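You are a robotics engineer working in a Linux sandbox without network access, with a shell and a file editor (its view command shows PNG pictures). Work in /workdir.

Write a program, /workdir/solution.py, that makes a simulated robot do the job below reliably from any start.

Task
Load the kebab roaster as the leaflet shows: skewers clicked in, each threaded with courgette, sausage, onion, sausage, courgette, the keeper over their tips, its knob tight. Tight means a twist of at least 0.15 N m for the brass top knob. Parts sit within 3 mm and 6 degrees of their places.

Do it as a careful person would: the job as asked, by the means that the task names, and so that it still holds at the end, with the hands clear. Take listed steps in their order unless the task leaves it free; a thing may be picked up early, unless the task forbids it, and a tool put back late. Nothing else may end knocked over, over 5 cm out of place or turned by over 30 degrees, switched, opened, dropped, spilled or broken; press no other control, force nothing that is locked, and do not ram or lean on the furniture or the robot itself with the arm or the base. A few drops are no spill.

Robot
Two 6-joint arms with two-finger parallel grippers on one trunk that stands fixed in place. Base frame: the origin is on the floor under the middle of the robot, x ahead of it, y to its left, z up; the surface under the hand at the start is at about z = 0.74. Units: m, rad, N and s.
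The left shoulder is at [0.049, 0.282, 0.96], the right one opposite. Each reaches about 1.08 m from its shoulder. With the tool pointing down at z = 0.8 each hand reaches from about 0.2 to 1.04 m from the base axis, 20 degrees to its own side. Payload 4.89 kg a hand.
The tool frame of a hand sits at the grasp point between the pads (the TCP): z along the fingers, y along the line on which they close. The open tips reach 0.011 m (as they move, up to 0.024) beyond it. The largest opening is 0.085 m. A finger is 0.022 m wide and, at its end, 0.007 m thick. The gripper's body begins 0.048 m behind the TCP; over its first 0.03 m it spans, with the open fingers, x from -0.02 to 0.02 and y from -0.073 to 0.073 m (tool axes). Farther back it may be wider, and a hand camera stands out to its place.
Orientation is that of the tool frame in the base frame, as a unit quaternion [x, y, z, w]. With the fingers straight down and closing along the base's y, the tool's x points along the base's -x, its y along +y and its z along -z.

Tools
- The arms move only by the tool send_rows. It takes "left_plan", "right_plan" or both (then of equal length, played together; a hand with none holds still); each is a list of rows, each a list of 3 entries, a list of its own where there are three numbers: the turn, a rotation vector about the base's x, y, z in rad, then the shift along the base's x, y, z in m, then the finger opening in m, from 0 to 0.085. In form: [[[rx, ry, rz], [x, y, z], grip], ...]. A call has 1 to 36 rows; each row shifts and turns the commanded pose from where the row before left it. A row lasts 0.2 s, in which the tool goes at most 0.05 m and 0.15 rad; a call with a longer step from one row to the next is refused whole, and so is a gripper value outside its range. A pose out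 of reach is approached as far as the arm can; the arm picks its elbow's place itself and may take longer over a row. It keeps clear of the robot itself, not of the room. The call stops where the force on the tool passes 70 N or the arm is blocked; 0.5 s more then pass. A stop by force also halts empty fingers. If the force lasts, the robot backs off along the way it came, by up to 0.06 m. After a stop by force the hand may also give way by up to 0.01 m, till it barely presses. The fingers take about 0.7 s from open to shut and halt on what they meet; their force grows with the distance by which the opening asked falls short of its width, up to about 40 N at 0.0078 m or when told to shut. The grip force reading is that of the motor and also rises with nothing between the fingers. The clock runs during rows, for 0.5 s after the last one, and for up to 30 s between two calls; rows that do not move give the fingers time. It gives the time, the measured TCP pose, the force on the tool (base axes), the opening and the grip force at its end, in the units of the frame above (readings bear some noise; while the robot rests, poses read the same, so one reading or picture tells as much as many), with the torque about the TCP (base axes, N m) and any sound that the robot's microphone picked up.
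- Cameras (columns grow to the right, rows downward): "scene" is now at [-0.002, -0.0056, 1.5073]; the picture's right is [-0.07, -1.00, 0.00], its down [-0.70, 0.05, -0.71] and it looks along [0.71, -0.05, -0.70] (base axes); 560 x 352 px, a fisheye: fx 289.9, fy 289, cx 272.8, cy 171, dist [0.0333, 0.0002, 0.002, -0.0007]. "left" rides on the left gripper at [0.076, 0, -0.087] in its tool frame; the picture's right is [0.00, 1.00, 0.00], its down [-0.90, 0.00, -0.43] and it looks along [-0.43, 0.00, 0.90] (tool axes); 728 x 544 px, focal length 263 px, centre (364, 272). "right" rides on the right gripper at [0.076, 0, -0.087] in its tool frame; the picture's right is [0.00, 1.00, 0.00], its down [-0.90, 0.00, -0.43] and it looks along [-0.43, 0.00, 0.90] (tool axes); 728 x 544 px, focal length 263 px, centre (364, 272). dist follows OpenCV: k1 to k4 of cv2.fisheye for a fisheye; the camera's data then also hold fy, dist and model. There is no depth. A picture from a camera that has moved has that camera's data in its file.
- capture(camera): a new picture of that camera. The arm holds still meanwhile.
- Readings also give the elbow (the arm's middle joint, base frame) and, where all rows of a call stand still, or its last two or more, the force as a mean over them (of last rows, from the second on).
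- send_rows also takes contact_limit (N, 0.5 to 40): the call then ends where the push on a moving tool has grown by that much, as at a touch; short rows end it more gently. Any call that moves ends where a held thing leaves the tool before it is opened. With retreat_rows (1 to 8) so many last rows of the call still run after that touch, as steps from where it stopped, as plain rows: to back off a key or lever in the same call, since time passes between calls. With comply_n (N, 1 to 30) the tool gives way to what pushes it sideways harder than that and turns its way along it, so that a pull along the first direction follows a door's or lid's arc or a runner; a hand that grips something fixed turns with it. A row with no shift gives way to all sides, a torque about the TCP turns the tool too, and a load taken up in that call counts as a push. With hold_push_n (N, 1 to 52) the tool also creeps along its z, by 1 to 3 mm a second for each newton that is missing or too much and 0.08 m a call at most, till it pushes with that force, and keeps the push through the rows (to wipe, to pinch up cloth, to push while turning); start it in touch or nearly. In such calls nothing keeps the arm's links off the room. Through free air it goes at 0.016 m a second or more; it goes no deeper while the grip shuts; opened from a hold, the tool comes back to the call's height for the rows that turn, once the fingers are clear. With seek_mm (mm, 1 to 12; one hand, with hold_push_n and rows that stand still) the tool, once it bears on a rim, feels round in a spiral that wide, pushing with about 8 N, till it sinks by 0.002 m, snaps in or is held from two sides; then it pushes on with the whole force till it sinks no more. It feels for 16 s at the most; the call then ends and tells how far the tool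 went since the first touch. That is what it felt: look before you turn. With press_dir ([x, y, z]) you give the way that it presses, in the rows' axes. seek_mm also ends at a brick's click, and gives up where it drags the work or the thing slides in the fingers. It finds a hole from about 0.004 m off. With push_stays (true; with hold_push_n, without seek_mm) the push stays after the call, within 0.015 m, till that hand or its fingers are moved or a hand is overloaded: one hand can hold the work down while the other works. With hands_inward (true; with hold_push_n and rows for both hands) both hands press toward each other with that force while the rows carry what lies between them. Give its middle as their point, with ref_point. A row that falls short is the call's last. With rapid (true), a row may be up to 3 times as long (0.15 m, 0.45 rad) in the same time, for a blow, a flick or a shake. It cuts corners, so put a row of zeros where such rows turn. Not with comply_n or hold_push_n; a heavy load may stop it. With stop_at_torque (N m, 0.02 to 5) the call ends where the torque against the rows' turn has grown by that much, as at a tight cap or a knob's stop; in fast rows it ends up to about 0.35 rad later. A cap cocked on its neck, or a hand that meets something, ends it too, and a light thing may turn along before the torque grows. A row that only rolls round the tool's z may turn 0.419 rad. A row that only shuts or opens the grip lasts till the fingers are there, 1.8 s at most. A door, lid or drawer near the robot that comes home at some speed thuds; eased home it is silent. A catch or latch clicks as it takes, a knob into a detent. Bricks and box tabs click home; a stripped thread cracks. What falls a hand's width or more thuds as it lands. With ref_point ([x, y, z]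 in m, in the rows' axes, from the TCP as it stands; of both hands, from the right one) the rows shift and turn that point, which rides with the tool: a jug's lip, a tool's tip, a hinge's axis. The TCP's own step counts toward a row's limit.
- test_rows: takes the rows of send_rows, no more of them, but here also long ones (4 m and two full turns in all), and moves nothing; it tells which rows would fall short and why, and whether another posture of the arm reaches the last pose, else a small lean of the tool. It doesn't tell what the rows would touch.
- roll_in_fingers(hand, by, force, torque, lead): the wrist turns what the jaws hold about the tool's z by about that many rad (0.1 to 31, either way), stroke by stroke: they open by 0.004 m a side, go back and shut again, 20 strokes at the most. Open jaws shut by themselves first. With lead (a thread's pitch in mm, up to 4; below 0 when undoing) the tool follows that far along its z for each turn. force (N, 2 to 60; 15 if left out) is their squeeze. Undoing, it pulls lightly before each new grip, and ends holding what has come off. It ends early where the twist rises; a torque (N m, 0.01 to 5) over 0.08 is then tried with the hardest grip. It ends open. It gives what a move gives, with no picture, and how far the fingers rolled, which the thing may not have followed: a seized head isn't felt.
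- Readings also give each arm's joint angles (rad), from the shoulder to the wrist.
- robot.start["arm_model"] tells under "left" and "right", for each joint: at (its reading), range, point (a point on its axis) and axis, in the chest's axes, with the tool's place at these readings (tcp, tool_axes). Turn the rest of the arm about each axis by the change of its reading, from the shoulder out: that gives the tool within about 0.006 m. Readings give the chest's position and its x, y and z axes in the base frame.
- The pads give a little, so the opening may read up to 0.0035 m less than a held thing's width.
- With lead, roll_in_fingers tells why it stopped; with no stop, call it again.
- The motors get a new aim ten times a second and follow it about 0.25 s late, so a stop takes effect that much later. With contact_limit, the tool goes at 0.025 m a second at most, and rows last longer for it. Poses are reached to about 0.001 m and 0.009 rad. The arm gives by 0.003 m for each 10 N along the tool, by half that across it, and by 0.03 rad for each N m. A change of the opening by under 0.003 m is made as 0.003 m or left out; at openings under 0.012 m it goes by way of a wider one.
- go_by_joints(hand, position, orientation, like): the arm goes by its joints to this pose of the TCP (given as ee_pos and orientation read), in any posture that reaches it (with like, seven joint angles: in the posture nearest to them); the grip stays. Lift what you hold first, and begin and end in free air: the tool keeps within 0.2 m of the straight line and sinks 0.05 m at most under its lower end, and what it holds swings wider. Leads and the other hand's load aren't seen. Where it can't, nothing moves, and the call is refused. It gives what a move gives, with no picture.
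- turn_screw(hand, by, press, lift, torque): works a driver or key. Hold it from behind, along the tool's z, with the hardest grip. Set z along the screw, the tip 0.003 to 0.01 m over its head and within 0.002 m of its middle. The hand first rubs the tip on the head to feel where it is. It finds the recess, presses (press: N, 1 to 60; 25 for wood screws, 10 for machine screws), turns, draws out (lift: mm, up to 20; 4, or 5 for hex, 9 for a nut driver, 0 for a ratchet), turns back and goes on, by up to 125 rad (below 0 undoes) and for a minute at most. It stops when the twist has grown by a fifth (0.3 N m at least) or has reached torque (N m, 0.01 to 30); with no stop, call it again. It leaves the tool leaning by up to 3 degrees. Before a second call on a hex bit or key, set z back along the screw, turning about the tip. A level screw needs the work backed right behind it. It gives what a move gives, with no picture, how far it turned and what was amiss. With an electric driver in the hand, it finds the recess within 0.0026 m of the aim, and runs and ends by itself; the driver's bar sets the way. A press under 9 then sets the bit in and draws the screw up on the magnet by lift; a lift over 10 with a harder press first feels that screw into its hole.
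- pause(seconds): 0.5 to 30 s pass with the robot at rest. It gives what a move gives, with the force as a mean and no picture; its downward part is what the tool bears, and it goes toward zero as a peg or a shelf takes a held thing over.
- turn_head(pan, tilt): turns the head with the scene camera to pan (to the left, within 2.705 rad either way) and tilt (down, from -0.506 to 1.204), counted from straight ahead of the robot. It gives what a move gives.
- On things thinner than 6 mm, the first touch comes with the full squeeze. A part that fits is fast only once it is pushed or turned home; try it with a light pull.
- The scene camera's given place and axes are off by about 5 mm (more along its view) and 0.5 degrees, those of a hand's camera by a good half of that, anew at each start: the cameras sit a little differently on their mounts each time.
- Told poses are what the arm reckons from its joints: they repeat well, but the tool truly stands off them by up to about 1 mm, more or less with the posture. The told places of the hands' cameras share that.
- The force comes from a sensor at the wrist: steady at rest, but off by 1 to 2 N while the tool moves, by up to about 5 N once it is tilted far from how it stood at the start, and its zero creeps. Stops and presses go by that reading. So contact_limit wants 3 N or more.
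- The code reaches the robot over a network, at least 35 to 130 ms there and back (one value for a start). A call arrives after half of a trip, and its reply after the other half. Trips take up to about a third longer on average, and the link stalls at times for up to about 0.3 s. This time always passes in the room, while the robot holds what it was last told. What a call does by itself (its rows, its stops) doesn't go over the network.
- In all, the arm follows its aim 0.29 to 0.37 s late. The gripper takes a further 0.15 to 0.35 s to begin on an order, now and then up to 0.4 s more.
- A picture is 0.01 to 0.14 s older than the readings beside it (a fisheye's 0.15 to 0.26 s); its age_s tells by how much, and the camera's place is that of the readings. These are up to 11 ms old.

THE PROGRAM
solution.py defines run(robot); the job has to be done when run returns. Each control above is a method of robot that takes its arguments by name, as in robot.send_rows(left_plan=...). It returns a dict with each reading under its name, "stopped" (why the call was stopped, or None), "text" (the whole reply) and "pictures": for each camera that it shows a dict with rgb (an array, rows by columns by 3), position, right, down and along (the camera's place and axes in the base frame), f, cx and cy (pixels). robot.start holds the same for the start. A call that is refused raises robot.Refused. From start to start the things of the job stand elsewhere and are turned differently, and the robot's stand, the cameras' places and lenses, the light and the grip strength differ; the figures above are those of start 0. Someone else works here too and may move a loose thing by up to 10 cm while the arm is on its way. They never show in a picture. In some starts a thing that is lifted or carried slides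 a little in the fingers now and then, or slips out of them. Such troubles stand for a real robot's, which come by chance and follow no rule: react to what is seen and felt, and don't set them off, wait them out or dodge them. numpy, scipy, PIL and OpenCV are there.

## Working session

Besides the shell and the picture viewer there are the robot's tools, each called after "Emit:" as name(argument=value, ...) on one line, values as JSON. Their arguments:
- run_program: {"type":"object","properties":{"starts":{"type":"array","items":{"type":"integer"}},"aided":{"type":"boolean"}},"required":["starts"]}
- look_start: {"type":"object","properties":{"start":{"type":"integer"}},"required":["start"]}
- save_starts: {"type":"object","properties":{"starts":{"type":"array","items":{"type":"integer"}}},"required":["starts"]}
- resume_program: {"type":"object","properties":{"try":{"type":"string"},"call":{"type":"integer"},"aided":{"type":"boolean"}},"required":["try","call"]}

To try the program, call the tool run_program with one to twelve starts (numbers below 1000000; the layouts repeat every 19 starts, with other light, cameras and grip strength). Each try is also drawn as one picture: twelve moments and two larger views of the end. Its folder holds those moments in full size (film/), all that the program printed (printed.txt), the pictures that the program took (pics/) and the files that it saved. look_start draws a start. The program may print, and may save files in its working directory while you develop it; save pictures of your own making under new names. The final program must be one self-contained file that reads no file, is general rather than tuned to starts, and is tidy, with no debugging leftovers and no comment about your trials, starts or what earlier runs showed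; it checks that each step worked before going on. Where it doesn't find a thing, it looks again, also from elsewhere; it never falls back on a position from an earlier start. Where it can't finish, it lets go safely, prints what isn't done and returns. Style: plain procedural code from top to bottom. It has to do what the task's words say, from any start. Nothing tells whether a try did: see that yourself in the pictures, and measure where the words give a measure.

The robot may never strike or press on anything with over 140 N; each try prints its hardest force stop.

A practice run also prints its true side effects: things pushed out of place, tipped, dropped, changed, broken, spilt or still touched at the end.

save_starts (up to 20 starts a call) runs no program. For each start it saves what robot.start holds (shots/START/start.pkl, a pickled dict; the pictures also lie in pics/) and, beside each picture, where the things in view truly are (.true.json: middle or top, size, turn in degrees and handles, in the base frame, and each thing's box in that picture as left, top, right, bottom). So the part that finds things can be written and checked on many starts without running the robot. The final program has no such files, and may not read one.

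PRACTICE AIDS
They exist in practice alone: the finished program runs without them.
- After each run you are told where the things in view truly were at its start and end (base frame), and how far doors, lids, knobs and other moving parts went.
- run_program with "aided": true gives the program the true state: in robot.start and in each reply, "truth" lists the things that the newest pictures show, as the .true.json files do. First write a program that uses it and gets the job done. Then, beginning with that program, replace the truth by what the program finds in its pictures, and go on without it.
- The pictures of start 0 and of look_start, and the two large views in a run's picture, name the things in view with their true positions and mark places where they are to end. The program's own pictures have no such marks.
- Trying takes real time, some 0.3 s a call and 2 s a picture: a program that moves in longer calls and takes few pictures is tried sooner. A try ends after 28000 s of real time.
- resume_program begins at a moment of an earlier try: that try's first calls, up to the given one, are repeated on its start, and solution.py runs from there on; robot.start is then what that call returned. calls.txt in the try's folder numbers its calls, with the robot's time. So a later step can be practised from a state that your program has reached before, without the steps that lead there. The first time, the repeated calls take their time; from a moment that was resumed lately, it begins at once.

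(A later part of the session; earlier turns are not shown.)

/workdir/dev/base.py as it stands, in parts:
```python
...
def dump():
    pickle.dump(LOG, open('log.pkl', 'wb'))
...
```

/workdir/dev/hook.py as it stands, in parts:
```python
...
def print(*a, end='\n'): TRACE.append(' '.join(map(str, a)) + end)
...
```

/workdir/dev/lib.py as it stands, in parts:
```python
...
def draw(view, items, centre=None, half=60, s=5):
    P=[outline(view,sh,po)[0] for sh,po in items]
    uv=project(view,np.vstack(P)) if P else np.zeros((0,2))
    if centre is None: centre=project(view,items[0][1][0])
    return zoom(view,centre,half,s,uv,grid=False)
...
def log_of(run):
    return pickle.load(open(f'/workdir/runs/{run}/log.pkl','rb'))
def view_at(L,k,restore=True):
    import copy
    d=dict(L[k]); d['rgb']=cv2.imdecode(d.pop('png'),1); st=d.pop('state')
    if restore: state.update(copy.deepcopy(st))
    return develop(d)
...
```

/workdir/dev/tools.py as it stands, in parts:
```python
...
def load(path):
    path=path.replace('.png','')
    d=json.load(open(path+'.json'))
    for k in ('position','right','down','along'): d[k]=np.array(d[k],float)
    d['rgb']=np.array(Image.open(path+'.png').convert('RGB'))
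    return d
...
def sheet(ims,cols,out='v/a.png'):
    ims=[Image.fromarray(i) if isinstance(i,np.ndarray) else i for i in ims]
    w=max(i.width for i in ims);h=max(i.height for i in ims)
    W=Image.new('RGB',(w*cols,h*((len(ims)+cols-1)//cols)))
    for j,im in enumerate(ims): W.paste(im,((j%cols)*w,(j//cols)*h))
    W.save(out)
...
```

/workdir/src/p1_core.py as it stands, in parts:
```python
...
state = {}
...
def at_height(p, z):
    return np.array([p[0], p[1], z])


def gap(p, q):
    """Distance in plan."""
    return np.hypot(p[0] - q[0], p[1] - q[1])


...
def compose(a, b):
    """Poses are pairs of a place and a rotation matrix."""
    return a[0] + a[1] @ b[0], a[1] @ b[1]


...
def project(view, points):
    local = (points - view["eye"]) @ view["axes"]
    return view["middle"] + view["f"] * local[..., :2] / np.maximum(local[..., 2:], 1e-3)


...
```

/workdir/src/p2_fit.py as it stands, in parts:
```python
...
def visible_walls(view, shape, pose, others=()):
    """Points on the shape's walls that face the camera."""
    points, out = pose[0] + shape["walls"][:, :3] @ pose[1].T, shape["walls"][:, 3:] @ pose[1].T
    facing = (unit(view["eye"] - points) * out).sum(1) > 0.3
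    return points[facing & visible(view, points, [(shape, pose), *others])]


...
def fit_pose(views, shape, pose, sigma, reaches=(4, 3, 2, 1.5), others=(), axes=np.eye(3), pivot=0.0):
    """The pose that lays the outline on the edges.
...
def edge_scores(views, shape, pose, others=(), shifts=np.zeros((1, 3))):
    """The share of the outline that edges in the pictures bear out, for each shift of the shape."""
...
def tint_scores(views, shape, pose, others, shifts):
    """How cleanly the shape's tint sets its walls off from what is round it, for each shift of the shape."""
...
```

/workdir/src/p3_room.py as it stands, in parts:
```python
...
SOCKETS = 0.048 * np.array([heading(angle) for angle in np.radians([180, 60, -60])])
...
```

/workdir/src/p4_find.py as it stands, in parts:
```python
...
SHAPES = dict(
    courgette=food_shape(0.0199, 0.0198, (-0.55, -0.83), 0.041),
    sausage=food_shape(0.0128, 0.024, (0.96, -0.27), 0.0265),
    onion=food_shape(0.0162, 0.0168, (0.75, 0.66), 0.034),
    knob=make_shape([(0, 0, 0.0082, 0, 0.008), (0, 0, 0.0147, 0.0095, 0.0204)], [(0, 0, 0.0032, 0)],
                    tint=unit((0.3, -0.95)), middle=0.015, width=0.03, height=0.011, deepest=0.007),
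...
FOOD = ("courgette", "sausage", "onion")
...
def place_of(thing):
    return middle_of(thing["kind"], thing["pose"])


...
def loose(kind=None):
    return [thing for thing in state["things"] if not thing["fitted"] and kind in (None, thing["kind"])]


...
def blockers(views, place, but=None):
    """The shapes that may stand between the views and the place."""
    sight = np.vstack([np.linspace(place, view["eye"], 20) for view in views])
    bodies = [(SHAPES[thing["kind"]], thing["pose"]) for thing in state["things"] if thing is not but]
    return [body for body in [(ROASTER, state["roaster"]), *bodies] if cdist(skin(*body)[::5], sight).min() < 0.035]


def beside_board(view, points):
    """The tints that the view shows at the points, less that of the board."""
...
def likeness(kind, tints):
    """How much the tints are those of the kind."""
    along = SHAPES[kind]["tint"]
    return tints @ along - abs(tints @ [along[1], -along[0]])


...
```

```bash
cd /workdir && for r in runs/020_* runs/021_* runs/023_*; do echo "== $r"; awk '/CARRY keeper/{f=1} /CARRY knob/{f=0} f' $r/trace.txt | grep -E "pick|held|load|contact_limit|lowered|Trying" | sed -E 's/stopped in row ([0-9]+).*\[\]/row \1/; s/ +/ /g' | cut -c1-130; done 2>/dev/null | head -150
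```

```text
== runs/020_start20
[415 795s v98] pick left (0.7191 0.2710 0.7808 yaw 0 lean 0) tilt 0 play 0.02
[423 808s v100] held open 0.0219 grip 30.9 F [-0.8 0.7 0.6]
[426 813s v101] load edge 0.67 slid [-0.1 0. 0.3] turned [-0.5 -0.4 0. ] | roaster 0.78 [-0.1 0.1]
[431 822s v101] lowered (0.6806 -0.0195 0.9239 yaw 1 lean 0) foot 0.1427 F [-0.4 -0.1 -0.4]
== runs/020_start23
== runs/020_start27
[486 1004s v115] pick left (0.6926 0.3780 0.7815 yaw -5 lean 0) tilt 0 play 0.02
[494 1016s v117] held open 0.0221 grip 39.1 F [-2. -0.6 1.9]
[497 1021s v118] load edge 0.63 slid [-0.2 -0.1 0.4] turned [0.1 0. 0.1] | roaster 0.80 [-0.1 -0.3]
[502 1030s v118] lowered (0.7300 0.0806 0.9239 yaw -30 lean 0) foot 0.1427 F [-0.9 0.3 2.1]
== runs/020_start33
[520 1002s v123] pick left (0.8268 0.4251 0.7819 yaw -13 lean 0) tilt 0 play 0.02
[528 1014s v125] held open 0.0212 grip 30.5 F [-0.4 0. -0.4]
[531 1019s v126] load edge 0.56 slid [-0.1 0. 0.4] turned [0.1 0.6 0.3] | roaster 0.72 [-0.1 -0.4]
 [536] send_rows {'contact_limit': 5} row 4 z 0.9297 F [-0.9, -0.1, -0.6]
[538 1029s v127] load edge 0.55 slid [-0. -0.1 -0.2] turned [-0. -1. -6.6] | roaster 0.74 [-0.1 -0.1]
[540 1031s v128] load edge 0.60 slid [ 0. -0. 0.1] turned [0.1 0.1 0.1] | roaster 0.74 [-0.1 0.1]
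[545 1040s v128] lowered (0.7821 0.0789 0.9232 yaw -36 lean 1) foot 0.1422 F [-1.1 -0.5 0. ]
== runs/021_start21
[464 876s v110] pick left (0.7706 0.3433 0.7817 yaw -15 lean 0) tilt 0 play 0.02
[471 887s v112] held open 0.0211 grip 36.0 F [0.9 0.4 0.6]
[474 891s v113] load edge 0.61 slid [-0.1 -0. 0.1] turned [0. 0.3 0.2] | roaster 0.79 [ 0.5 -0.1]
[477 898s v113] lowered (0.7306 0.0802 0.9245 yaw 30 lean 0) foot 0.1427 F [ 0.3 0. -0.1]
== runs/021_start22
[484 884s v115] pick left (0.7041 0.2917 0.7819 yaw -3 lean 0) tilt 0 play 0.02
[491 896s v117] held open 0.0205 grip 33.4 F [ 0.9 -0.7 0.4]
[494 901s v118] load edge 0.58 slid [-0.2 -0.1 -0.1] turned [-0.2 0.5 7.7] | roaster 0.73 [-0.6 -0. ]
[497 905s v119] load edge 0.59 slid [-0. 0.1 -0. ] turned [ 0.1 -0.2 0. ] | roaster 0.74 [0.2 0.1]
[502 914s v119] lowered (0.6792 -0.1205 0.9248 yaw 38 lean 1) foot 0.1428 F [ 0.5 -0.6 -0.3]
== runs/021_start24
[443 862s v103] pick left (0.8131 0.3969 0.7820 yaw -17 lean 0) tilt 0 play 0.02
[450 873s v105] held open 0.0211 grip 33.2 F [0.2 0.1 1.1]
[453 879s v106] load edge 0.57 slid [ 0. -0.1 0.2] turned [ 0.2 -0.1 0. ] | roaster 0.80 [-0.1 -0.1]
 [459] send_rows {'contact_limit': 5} row 4 z 0.9341 F [-0.5, 0.4, 1.2]
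[461 890s v107] load edge 0.60 slid [-0.1 -0.1 0.7] turned [-0. -0.4 -7.9] | roaster 0.74 [-0.1 -0.3]
[466 896s v108] load edge 0.59 slid [ 0. 0. -0.] turned [-0. -0.2 -0.1] | roaster 0.76 [0.3 0. ]
[470 904s v108] lowered (0.7306 0.0296 0.9246 yaw -37 lean 1) foot 0.1425 F [-0.3 -0.1 0.4]
== runs/021_start25
[458 898s v110] pick left (0.7479 0.2219 0.7810 yaw -25 lean 0) tilt 0 play 0.02
[465 908s v112] held open 0.0211 grip 35.0 F [0.3 0.3 0.2]
[468 913s v113] load edge 0.67 slid [ 0.1 0.1 -0.2] turned [0.8 0.1 0.2] | roaster 0.77 [-0. -0.3]
[471 920s v113] lowered (0.6804 -0.0207 0.9236 yaw 30 lean 1) foot 0.1423 F [-0.2 -1.1 -0.3]
== runs/021_start26
[423 830s v94] pick left (0.8469 0.3177 0.7816 yaw -11 lean 0) tilt 0 play 0.02
[430 842s v96] held open 0.0219 grip 36.8 F [ 0.8 0.1 -0.5]
[433 847s v97] load edge 0.60 slid [-0.1 0.2 0.1] turned [ 0.4 -0. 0.4] | roaster 0.75 [-0.2 0.1]
[437 855s v97] lowered (0.7802 0.0318 0.9233 yaw 29 lean 0) foot 0.1428 F [0.1 0.1 1.3]
== runs/021_start28
[425 796s v97] pick left (0.6736 0.2042 0.7820 yaw -11 lean 0) tilt 0 play 0.02
[433 812s v99] held open 0.0220 grip 28.8 F [0.2 1.4 0.7]
[436 817s v100] load edge 0.63 slid [-0. -0. 0.] turned [ 0.2 -0. 0.2] | roaster 0.79 [-0.2 -0.2]
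[442 827s v100] lowered (0.7315 -0.0701 0.9239 yaw 31 lean 1) foot 0.1424 F [-0.3 1. 0.9]
== runs/021_start29
[460 907s v111] pick left (0.7401 0.2798 0.7812 yaw -24 lean 0) tilt 0 play 0.02
[468 919s v113] held open 0.0204 grip 38.1 F [ 0.1 -0.1 0.5]
[471 924s v114] load edge 0.62 slid [-0.5 0.1 -0.3] turned [-0.1 -0.6 -8.2] | roaster 0.78 [-0.2 0.1]
[474 927s v115] load edge 0.63 slid [-0. -0. 0.] turned [0.2 0.1 0.1] | roaster 0.79 [-0. 0.2]
[478 934s v115] lowered (0.7307 -0.0209 0.9237 yaw 22 lean 1) foot 0.1423 F [-0.6 -0.1 0. ]
== runs/021_start42
[454 876s v106] pick left (0.8639 0.2205 0.7811 yaw -0 lean 16) tilt 0 play 0.02
[463 893s v108] held open 0.0220 grip 36.6 F [ 0.4 -0.2 -0.1]
 [464] send_rows {} row 2 z 0.8233 F [0.1, -0.1, -0.9]
Trying again: the hand was stopped as it rose.
[472 909s v111] pick left (0.8668 0.2204 0.7806 yaw -0 lean 8) tilt 0 play 0.02
[478 920s v113] held open 0.0220 grip 36.7 F [-0.1 -0.2 0.2]
[481 925s v114] load edge 0.62 slid [ 0.1 -0. 0. ] turned [-0. 0.1 0. ] | roaster 0.70 [-0.1 -0.7]
[484 931s v114] lowered (0.8284 -0.0692 0.9222 yaw -0 lean 8) foot 0.1424 F [-0.2 -0.1 0.2]
== runs/023_start30
[413 811s v97] pick left (0.6698 0.2205 0.7814 yaw 0 lean 0) tilt 0 play 0.02
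[421 824s v99] held open 0.0221 grip 42.8 F [0. 0. 1.]
[424 829s v100] load edge 0.59 slid [-0.1 -0.1 0.1] turned [ 0.2 -0.8 0.3] | roaster 0.74 [0. 0.1]
[430 839s v100] lowered (0.6307 -0.0693 0.9231 yaw 0 lean 1) foot 0.1428 F [-1.8 0.2 1.4]
== runs/023_start31
[412 826s v96] pick left (0.7369 0.3678 0.7817 yaw -16 lean 0) tilt 0 play 0.02
[420 838s v98] held open 0.0204 grip 35.9 F [ 1. -0.2 0.8]
[423 843s v99] load edge 0.61 slid [ 0. 0.1 -0.2] turned [0.5 0.3 8.4] | roaster 0.71 [0.6 0.1]
[426 847s v100] load edge 0.59 slid [-0. 0. -0.] turned [ 0.1 -0. 0. ] | roaster 0.72 [-0.3 -0.1]
[432 857s v100] lowered (0.7317 0.0795 0.9237 yaw 38 lean 1) foot 0.1428 F [0.7 0.3 2.5]
== runs/023_start32
== runs/023_start34
[462 848s v103] pick left (0.7440 0.2452 0.7822 yaw 2 lean 0) tilt 0 play 0.02
[469 860s v105] held open 0.0221 grip 32.8 F [-1.1 0.2 1. ]
[472 865s v106] load edge 0.61 slid [-0.2 -0.5 0.4] turned [-0. -1.1 -0. ] | roaster 0.73 [-0.3 0.1]
 [475] send_rows {'contact_limit': 4} row 10 z 0.9420 F [-1.3, 0.6, -1.1]
[477 872s v107] load edge 0.60 slid [-3.3 -0.1 5.2] turned [0.2 0.4 0.1] | roaster 0.74 [0.2 0. ]
 [479] send_rows {'contact_limit': 4} row 9 z 0.9465 F [-1.4, 0.7, 0.0]
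[481 878s v108] load edge 0.60 slid [-0.3 0. 0.2] turned [-0.2 -0.6 -0.1] | roaster 0.76 [ 0.1 -0. ]
 [486] send_rows {'contact_limit': 4} row 9 z 0.9475 F [-0.3, 0.2, 0.6]
[488 888s v109] load edge 0.61 slid [-0.1 -0. 0.2] turned [-0.1 0.3 -0. ] | roaster 0.74 [0.1 0.2]
[492 896s v109] lowered (0.6788 -0.0691 0.9244 yaw -29 lean 2) foot 0.1428 F [-0.5 0.3 1.5]
== runs/023_start35
[438 820s v101] pick left (0.4612 0.1216 0.7809 yaw -2 lean 0) tilt 0 play 0.02
[445 830s v103] held open 0.0203 grip 41.7 F [ 1. 0.5 -0.1]
[448 834s v104] load edge 0.61 slid [ 0.3 -0. -0. ] turned [ 0.5 -0. -8.2] | roaster 0.79 [ 0.2 -0.1]
[451 838s v105] load edge 0.60 slid [0.1 0.1 0.1] turned [0.3 0. 0. ] | roaster 0.76 [-0.4 0.2]
[456 847s v105] lowered (0.6306 0.0302 0.9225 yaw 22 lean 1) foot 0.1422 F [-2.7 1.6 0.9]
== runs/023_start36
[487 1012s v118] pick left (0.7932 0.3614 0.7812 yaw 15 lean 0) tilt 0 play 0.02
[494 1024s v120] held open 0.0213 grip 32.7 F [ 0.1 -0.3 -0.5]
[497 1028s v121] load edge 0.62 slid [-0. -0.1 0.1] turned [ 0.1 -0.1 0.3] | roaster 0.80 [0.2 0.1]
[502 1038s v121] lowered (0.7296 0.0806 0.9229 yaw -30 lean 1) foot 0.1426 F [-0.4 -0.7 0.3]
== runs/023_start37
== runs/023_start38
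[489 956s v120] pick left (0.8445 0.2710 0.7817 yaw 3 lean 8) tilt 0 play 0.02
[496 968s v122] held open 0.0203 grip 37.9 F [0.4 0.2 0.4]
[499 973s v123] load edge 0.57 slid [-0. -0.1 -0. ] turned [ 0.9 -0.7 8.1] | roaster 0.69 [ 0.2 -0.1]
[503 978s v124] load edge 0.54 slid [-0. -0. 0.1] turned [ 0.1 -0.1 -0.1] | roaster 0.69 [-0.1 0.1]
 [505] send_rows {'contact_limit': 4} row 10 z 0.9452 F [-0.8, 0.5, -0.3]
[507 984s v125] load edge 0.54 slid [-1.3 0. 2. ] turned [-0.2 0.3 -0.1] | roaster 0.69 [ 0.1 -0.2]
 [509] send_rows {'contact_limit': 4} row 9 z 0.9456 F [-1.4, -0.6, 0.4]
[511 991s v126] load edge 0.54 slid [-0.1 0. 0.2] turned [0.2 0.1 0. ] | roaster 0.70 [0. 0.3]
 [513] send_rows {'contact_limit': 4} row 9 z 0.9463 F [-1.9, -0.8, 0.1]
[515 997s v127] load edge 0.53 slid [-0.1 -0. 0.1] turned [-0. 0. -0.] | roaster 0.67 [-0.1 -0.1]
[521 1007s v127] lowered (0.7769 -0.0701 0.9239 yaw 8 lean 8) foot 0.1428 F [ 2.5 -0.8 0.7]
== runs/023_start39
[416 791s v94] pick left (0.7190 0.2697 0.7812 yaw 0 lean 0) tilt 0 play 0.02
[423 802s v96] held open 0.0220 grip 41.6 F [-0.1 0.1 0.8]
[426 806s v97] load edge 0.62 slid [-0.1 -0.1 0.1] turned [ 0.4 -0.5 -0.3] | roaster 0.75 [ 0. -0.]
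[432 816s v97] lowered (0.6803 -0.0206 0.9223 yaw 0 lean 1) foot 0.1422 F [0.3 0.6 1. ]
== runs/023_start40
[480 926s v114] pick left (0.7721 0.3441 0.7815 yaw -15 lean 0) tilt 0 play 0.02
[487 936s v116] held open 0.0204 grip 37.8 F [0.3 0.1 0.2]
[490 940s v117] load edge 0.50 slid [-0.3 0.1 -0.2] turned [0.1 0.3 8.3] | roaster 0.67 [0.1 0.2]
[494 945s v118] load edge 0.50 slid [ 0. -0.1 0.1] turned [ 0. -0.1 0. ] | roaster 0.64 [-0.3 -0.3]
 [500] send_rows {'contact_limit': 5} row 4 z 0.9237 F [0.2, 0.4, 0.3]
[500 955s v118] lowered (0.7312 0.0797 0.9249 yaw 38 lean 0) foot 0.1431 F [0.2 0.4 0.3]
== runs/023_start41
== runs/023_start61
[447 865s v101] pick left (0.8664 0.2203 0.7808 yaw -0 lean 8) tilt 0 play 0.02
[456 883s v103] held open 0.0221 grip 30.7 F [-0.6 0.8 1.5]
[459 887s v104] load edge 0.65 slid [0. 0.1 0.2] turned [-0.2 0.2 0.1] | roaster 0.72 [0.5 0.4]
[463 895s v104] lowered (0.8282 -0.0697 0.9219 yaw -0 lean 8) foot 0.1421 F [-1.3 0.6 1.3]
```

```bash
cd /workdir && cat > dev/inplace.py <<'EOF'
import sys; sys.path.insert(0,'dev')
from lib import *
from multiprocessing import Pool
def one(run):
    try: L,S=log_of(run)
    except Exception: return []
    out=[]
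    for k,d in enumerate(L):
        if not d['tag'].startswith('put_in'): continue
        v=view_at(L,k)
        fit=[t for t in state['things'] if t['fitted'] and t['kind'] in FOOD]
        if not fit or any(t['fitted'] and t['kind']=='keeper' for t in state['things']): continue
        z=max(t['pose'][0][2] for t in fit); top=[t for t in fit if t['pose'][0][2]>z-0.003]; kind=top[0]['kind']
        for s in SOCKETS:
            p=compose(state['roaster'],(s,np.eye(3)))[0]; p[2]=z
            th=[t for t in top if gap(t['pose'][0],p)<0.01]
            t=th[0] if th else dict(kind=kind,pose=(p,np.eye(3)))
            own=gap(v['tool'][0],p)<0.03
            shape,others=SHAPES[kind],blockers([v],place_of(t),t)
            pose=fit_pose([v],shape,t['pose'],[0.001,0.001,0.001,0.02,0.02,0.02],(3,2,1.5),others)
            e=edge_scores([v],shape,pose,others)[0]; ti=tint_scores([v],shape,pose,others,np.zeros((1,3)))[0]
            w=visible_walls(v,shape,pose,others)
            lk=likeness(kind,np.median(beside_board(v,w),axis=0)) if len(w) else np.nan
            out.append((run,k,kind,round(z-state['roaster'][0][2],3),bool(th),own,e,ti,lk,len(w)))
    return out
runs=[r.split('/')[-1] for r in sorted(glob.glob('runs/02[013]_*'))]
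R=sum(Pool(6).map(one,runs),[]); pickle.dump(R,open('v/inplace.pkl','wb'))
for z in sorted({r[3] for r in R}):
    for there,own in ((1,1),(1,0),(0,0)):
        X=np.array([r[6:] for r in R if r[3]==z and r[4]==there and r[5]==own],float)
        if len(X): print(z,[r[2] for r in R if r[3]==z][0],there,own,len(X),'edge',np.percentile(X[:,0],[0,5,50,95,100]).round(2),'tint',np.percentile(X[:,1],[0,5,50,95,100]).round(2),'like',np.nanpercentile(X[:,2],[0,5,50,95,100]).round(2),'n',X[:,3].min())
EOF
nproc; time python3 dev/inplace.py
```

```text
2
0.027 courgette 1 1 63 edge [0.69 0.71 0.77 0.83 0.84] tint [0.   0.   0.   0.   0.79] like [0.67 0.67 0.67 0.67 0.67] n 0.0
0.027 courgette 1 0 63 edge [0.56 0.62 0.69 0.81 0.82] tint [0.   0.   0.75 0.8  0.8 ] like [0.34 0.39 0.59 0.74 0.81] n 0.0
0.027 courgette 0 0 63 edge [0.   0.01 0.06 0.15 0.19] tint [-0.25 -0.22  0.    0.07  0.17] like [-0.48 -0.44 -0.31 -0.22 -0.2 ] n 0.0
0.047 sausage 1 1 63 edge [0.49 0.5  0.57 0.63 0.66] tint [0.   0.   0.36 0.56 0.61] like [0.03 0.12 0.32 0.42 0.47] n 0.0
0.047 sausage 1 0 63 edge [0.32 0.45 0.58 0.67 0.7 ] tint [0.   0.24 0.51 0.7  0.72] like [-0.03  0.1   0.2   0.35  0.38] n 0.0
0.047 sausage 0 0 63 edge [-0.09 -0.07  0.04  0.17  0.19] tint [-0.35 -0.28  0.    0.01  0.1 ] like [-0.37 -0.22 -0.13 -0.09 -0.07] n 0.0
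0.071 onion 1 1 63 edge [0.57 0.59 0.67 0.74 0.75] tint [0.   0.   0.46 0.62 0.66] like [0.13 0.2  0.41 0.59 0.62] n 0.0
0.071 onion 1 0 63 edge [0.29 0.4  0.51 0.69 0.77] tint [0.   0.45 0.63 0.77 0.81] like [0.37 0.47 0.64 0.77 0.92] n 0.0
0.071 onion 0 0 63 edge [-0.06 -0.05  0.1   0.59  0.6 ] tint [0.   0.   0.26 0.6  0.64] like [-0.37 -0.21 -0.07  0.08  0.26] n 0.0
0.088 sausage 1 1 61 edge [0.5  0.52 0.59 0.67 0.7 ] tint [0.   0.31 0.68 0.76 0.77] like [0.02 0.13 0.33 0.5  0.57] n 0.0
0.088 sausage 1 0 60 edge [0.   0.   0.47 0.69 0.7 ] tint [0.   0.   0.41 0.81 0.84] like [0.16 0.2  0.36 0.54 0.59] n 0.0
0.088 sausage 0 0 62 edge [-0.08  0.01  0.14  0.42  0.52] tint [-0.42 -0.31  0.    0.03  0.08] like [-0.51 -0.45 -0.17 -0.1  -0.09] n 0.0
0.112 courgette 1 1 60 edge [0.59 0.61 0.68 0.74 0.75] tint [0.   0.42 0.66 0.76 0.77] like [0.3  0.36 0.49 0.64 0.77] n 0.0
0.112 courgette 1 0 60 edge [0.47 0.57 0.64 0.72 0.75] tint [0.   0.65 0.71 0.77 0.79] like [0.31 0.34 0.48 0.61 0.64] n 0.0
0.112 courgette 0 0 60 edge [-0.17 -0.05  0.11  0.22  0.24] tint [-0.55 -0.49  0.    0.    0.  ] like [-0.74 -0.71 -0.64 -0.42 -0.23] n 0.0
real	0m19.038s
user	0m33.157s
sys	0m3.043s
```

```bash
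cd /workdir && cat > dev/t.py <<'EOF'
import sys; sys.path.insert(0,'dev')
from lib import *
R=pickle.load(open('v/inplace.pkl','rb'))
bad=sorted([r for r in R if not r[4] and r[6]>0.3],key=lambda r:-r[6]); print(len(bad))
ims=[]
for r in bad[:2]+[r for r in bad if r[2]=='sausage'][:1]:
    print(r)
    L,S=log_of(r[0]); v=view_at(L,r[1]); z=state['roaster'][0][2]+r[3]
    items=[(SHAPES[r[2]],(at_height(compose(state['roaster'],(s,np.eye(3)))[0],z),np.eye(3))) for s in SOCKETS]
    ims.append(draw(v,items,project(v,at_height(state['roaster'][0],z)),110,2))
sheet(ims,3)
EOF
python3 dev/t.py; cat dev/tools.py | head -40
```

```text
48
('021_start21', 71, 'onion', np.float64(0.071), False, np.False_, np.float64(0.5974195190274253), np.float64(0.0), nan, 0)
('023_start38', 79, 'onion', np.float64(0.071), False, np.False_, np.float64(0.5948432154191007), np.float64(0.0), nan, 0)
('023_start38', 95, 'sausage', np.float64(0.088), False, np.False_, np.float64(0.5231781287504408), np.float64(0.0), nan, 0)
import numpy as np, json, cv2
from PIL import Image, ImageDraw
np.set_printoptions(precision=4, suppress=True, linewidth=200)
def load(path):
    path=path.replace('.png','')
    d=json.load(open(path+'.json'))
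    for k in ('position','right','down','along'): d[k]=np.array(d[k],float)
    d['rgb']=np.array(Image.open(path+'.png').convert('RGB'))
    return d
def proj(c,P):
    P=np.asarray(P,float)-c['position']; z=P@c['along']
    return np.stack([c['cx']+c['f']*(P@c['right'])/z, c['cy']+c['f']*(P@c['down'])/z],-1)
def ray(c,uv):
    uv=np.asarray(uv,float)
    d=c['along']+((uv[...,0:1]-c['cx'])/c['f'])*c['right']+((uv[...,1:2]-c['cy'])/c['f'])*c['down']
    return d/np.linalg.norm(d,axis=-1,keepdims=True)
def onz(c,uv,z):
    d=ray(c,uv); return c['position']+d*((z-c['position'][2])/d[...,2:3])
def tri(obs):
    A=np.zeros((3,3));b=np.zeros(3)
    for c,uv in obs:
        d=ray(c,uv);M=np.eye(3)-np.outer(d,d);A+=M;b+=M@c['position']
    P=np.linalg.solve(A,b)
    return P,[np.round(proj(c,P)-uv,1) for c,uv in obs]
def zoom(c,centre,half,s,marks=None,grid=True):
    u,v=int(centre[0]),int(centre[1])
    im=Image.fromarray(c['rgb']).crop((u-half,v-half,u+half,v+half)).resize((2*half*s,2*half*s),Image.BICUBIC)
    D=ImageDraw.Draw(im)
    if grid:
        for k in range(((u-half)//10+1)*10,u+half,10): D.line([((k+.5-u+half)*s,0),((k+.5-u+half)*s,6)],fill=(255,0,0)); D.text(((k-u+half)*s-8,7),str(k),fill=(255,0,0))
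        for k in range(((v-half)//10+1)*10,v+half,10): D.line([(0,(k+.5-v+half)*s),(6,(k+.5-v+half)*s)],fill=(255,0,0)); D.text((8,(k-v+half)*s-3),str(k),fill=(255,0,0))
    if marks is not None:
        for m in np.reshape(marks,(-1,2)):
            x,y=(m[0]+.5-u+half)*s,(m[1]+.5-v+half)*s; D.ellipse([x-1,y-1,x+1,y+1],fill=(0,255,255))
    return im
def sheet(ims,cols,out='v/a.png'):
    ims=[Image.fromarray(i) if isinstance(i,np.ndarray) else i for i in ims]
    w=max(i.width for i in ims);h=max(i.height for i in ims)
    W=Image.new('RGB',(w*cols,h*((len(ims)+cols-1)//cols)))
    for j,im in enumerate(ims): W.paste(im,((j%cols)*w,(j//cols)*h))
```

View /workdir/v/a.png

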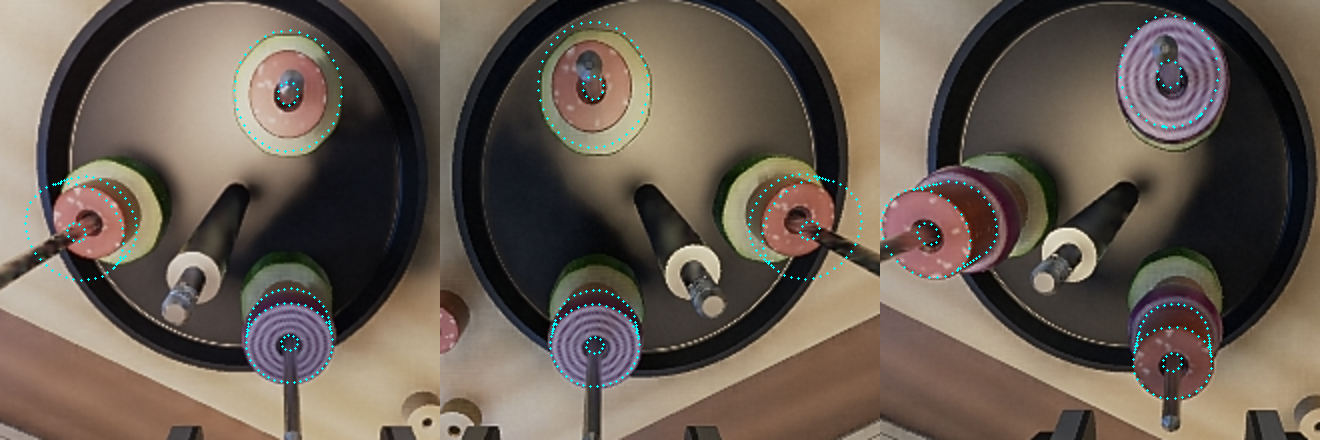

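```bash
cd /workdir && grep -h -o "SLIP.*" runs/0[12]*/trace.txt | cut -c1-120; for k in skewer keeper knob; do echo $k $(grep -h "in place $k" runs/02[013]*/trace.txt | awk '{print $NF}' | sort -n | sed -n '1,4p;$p' | tr '\n' ' '); done; grep -n -A22 "CARRY knob" runs/023_start39/trace.txt | cut -c1-200 | head -50
```

```text
SLIP onion [0.7126, 0.1372] from roaster 0.060 of 20
skewer 0.40 0.41 0.43 0.45 0.60
keeper 0.51 0.53 0.54 0.59 0.65
knob 0.55 0.56 0.56 0.56 0.65
135:[436   820s v98] CARRY knob 1 cpu 148
136-[444   838s v101]  inspected knob [ 0.4511 -0.2504  0.7538] tilt 90
137-[444   838s v101]  pick left (0.4395 -0.2498 0.7679 yaw -3 lean 40) tilt 90 play 0.02
138-[448   867s v102]    refit knob [ 0.451 -0.25   0.754] False edge 0.19 moved [0. 0. 0.]
139-Trying again: the knob is not where it was.
140-[448   867s v102] RECOVER
141-[456   886s v105]   found [] missing {}
142:[456   886s v105] CARRY knob 1 cpu 168
143-[456   886s v105]  pick right (0.4437 -0.2443 0.7742 yaw 1 lean 33) tilt 90 play 0.02
144-[462   910s v107]    refit knob [ 0.452 -0.251  0.754] False edge 0.17 moved [0. 0. 0.]
145-Trying again: the knob is not between the fingers.
146-[462   910s v107] RECOVER
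147-[469   924s v110]   found [] missing {}
148:[469   924s v110] CARRY knob 1 cpu 184
149-[469   924s v110]  pick left (0.4391 -0.2497 0.7676 yaw -3 lean 40) tilt 90 play 0.02
150-[473   951s v111]    refit knob [ 0.451 -0.25   0.754] False edge 0.21 moved [0. 0. 0.]
151-[478   957s v112]  held open 0.0288 grip 41.8 F [-0.1 -0.9  0.5]
152-[478   957s v112]  set down
153-[481   964s v113]    load edge 0.60 slid [-0.3 -0.3 -0.2] turned [-0.1 -0.1 -0.4]
154-[491   981s v116]  inspected knob [0.5114 0.0085 0.7657] tilt 0
155:[491   981s v116] CARRY knob 1 cpu 203
156-[491   981s v116]  pick right (0.5114 0.0085 0.7820 yaw 0 lean 0) tilt 0 play 0.02
157-[501  1001s v118]  held open 0.0300 grip 42.0 F [ 0.  -0.5  0. ]
158-[504  1005s v119]    load edge 0.42 slid [-0.   0.1 -0. ] turned [ 0.  0. -0.] | roaster 0.78 [-0.1  0.1]
159-[509  1012s v119]  lowered (0.6795 -0.0204 0.9463 yaw 0 lean 0) foot 0.1642 F [ 0.1 -0.6 -1.2]
160-   [512] send_rows {'contact_limit': 3} stopped in row 4 (right hand): the force on the tool changed by as much as was asked; the commanded pose now lies on the row's lin []  z 0.9435 F [0.6, -0.7
161-   [516] roll_in_fingers {'rolled': 17.977} None []  z 0.9416 F [0.4, -0.6, -0.3]
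162-   [517] roll_in_fingers {'rolled': 15.708} None []  z 0.9382 F [0.2, -0.9, -0.4]
163-   [518] roll_in_fingers {'rolled': 4.032} the twist at the wrist rose to the torque asked for []  z 0.9380 F [0.1, -0.5, -0.7]
164-   [519] roll_in_fingers {'rolled': 0.0} the twist at the wrist rose to the torque asked for []  z 0.9381 F [0.3, -0.4, -0.6]
165-[522  1208s v120]  in place knob True 0.57
166-The roaster is loaded and its knob is tight.
167-[524  1213s v120] END cpu 206
```

```bash
cd /workdir && cat > dev/t.py <<'EOF'
import sys; sys.path.insert(0,'dev')
from lib import *
L,S=log_of('023_start39'); ims=[]
for k in (99,100,102,106,107,112):
    v=view_at(L,k if k>101 else 102); v=view_at(L,k,False); t=loose('knob')[0]
    o=blockers([v],place_of(t),t)
    print(k,L[k]['tag'],edge_scores([v],SHAPES['knob'],t['pose'],o),tint_scores([v],SHAPES['knob'],t['pose'],o,np.zeros((1,3))))
    ims.append(draw(v,[(SHAPES['knob'],t['pose'])],project(v,place_of(t)),50,4))
sheet(ims,3)
EOF
python3 dev/t.py; grep -h "left the tool\|left the hand" runs/0[12]*/trace.txt | cut -c1-200
```

```text
99 view_from<look_round<inspect<outer [0.3447] [0.8629]
100 view_from<look_round<inspect<outer [0.3875] [0.7634]
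102 pick_up<outer<carry_one<outer [0.4056] [0.1503]
106 pick_up<outer<carry_one<outer [0.4052] [0.4205]
107 pick_up<outer<carry_one<outer [0.3629] [0.2922]
112 pick_up<outer<carry_one<outer [0.4617] [0.]
   [279] send_rows {} stopped in row 4 (right hand): the held thing left the tool; the commanded pose is now the measured one []  z 0.8425 F [0.2, 0.3, -0.2]
   [353] send_rows {} stopped in row 12 (left hand): the held thing left the tool; the commanded pose is now the measured one ['heard: thud']  z 0.9420 F [0.2, 0.5, -0.1]
   [327] send_rows {} stopped in row 7 (right hand): the held thing left the tool; the commanded pose is now the measured one []  z 0.8657 F [0.3, 0.7, -0.1]
   [464] send_rows {} stopped in row 2 (left hand): the held thing left the tool; the commanded pose is now the measured one []  z 0.8233 F [0.1, -0.1, -0.9]
   [275] send_rows {} stopped in row 15 (left hand): the held thing left the tool; the commanded pose is now the measured one ['heard: thud']  z 0.9374 F [-0.2, 0.9, -0.8] SLIP onion [0.7126, 0.1372] 
```

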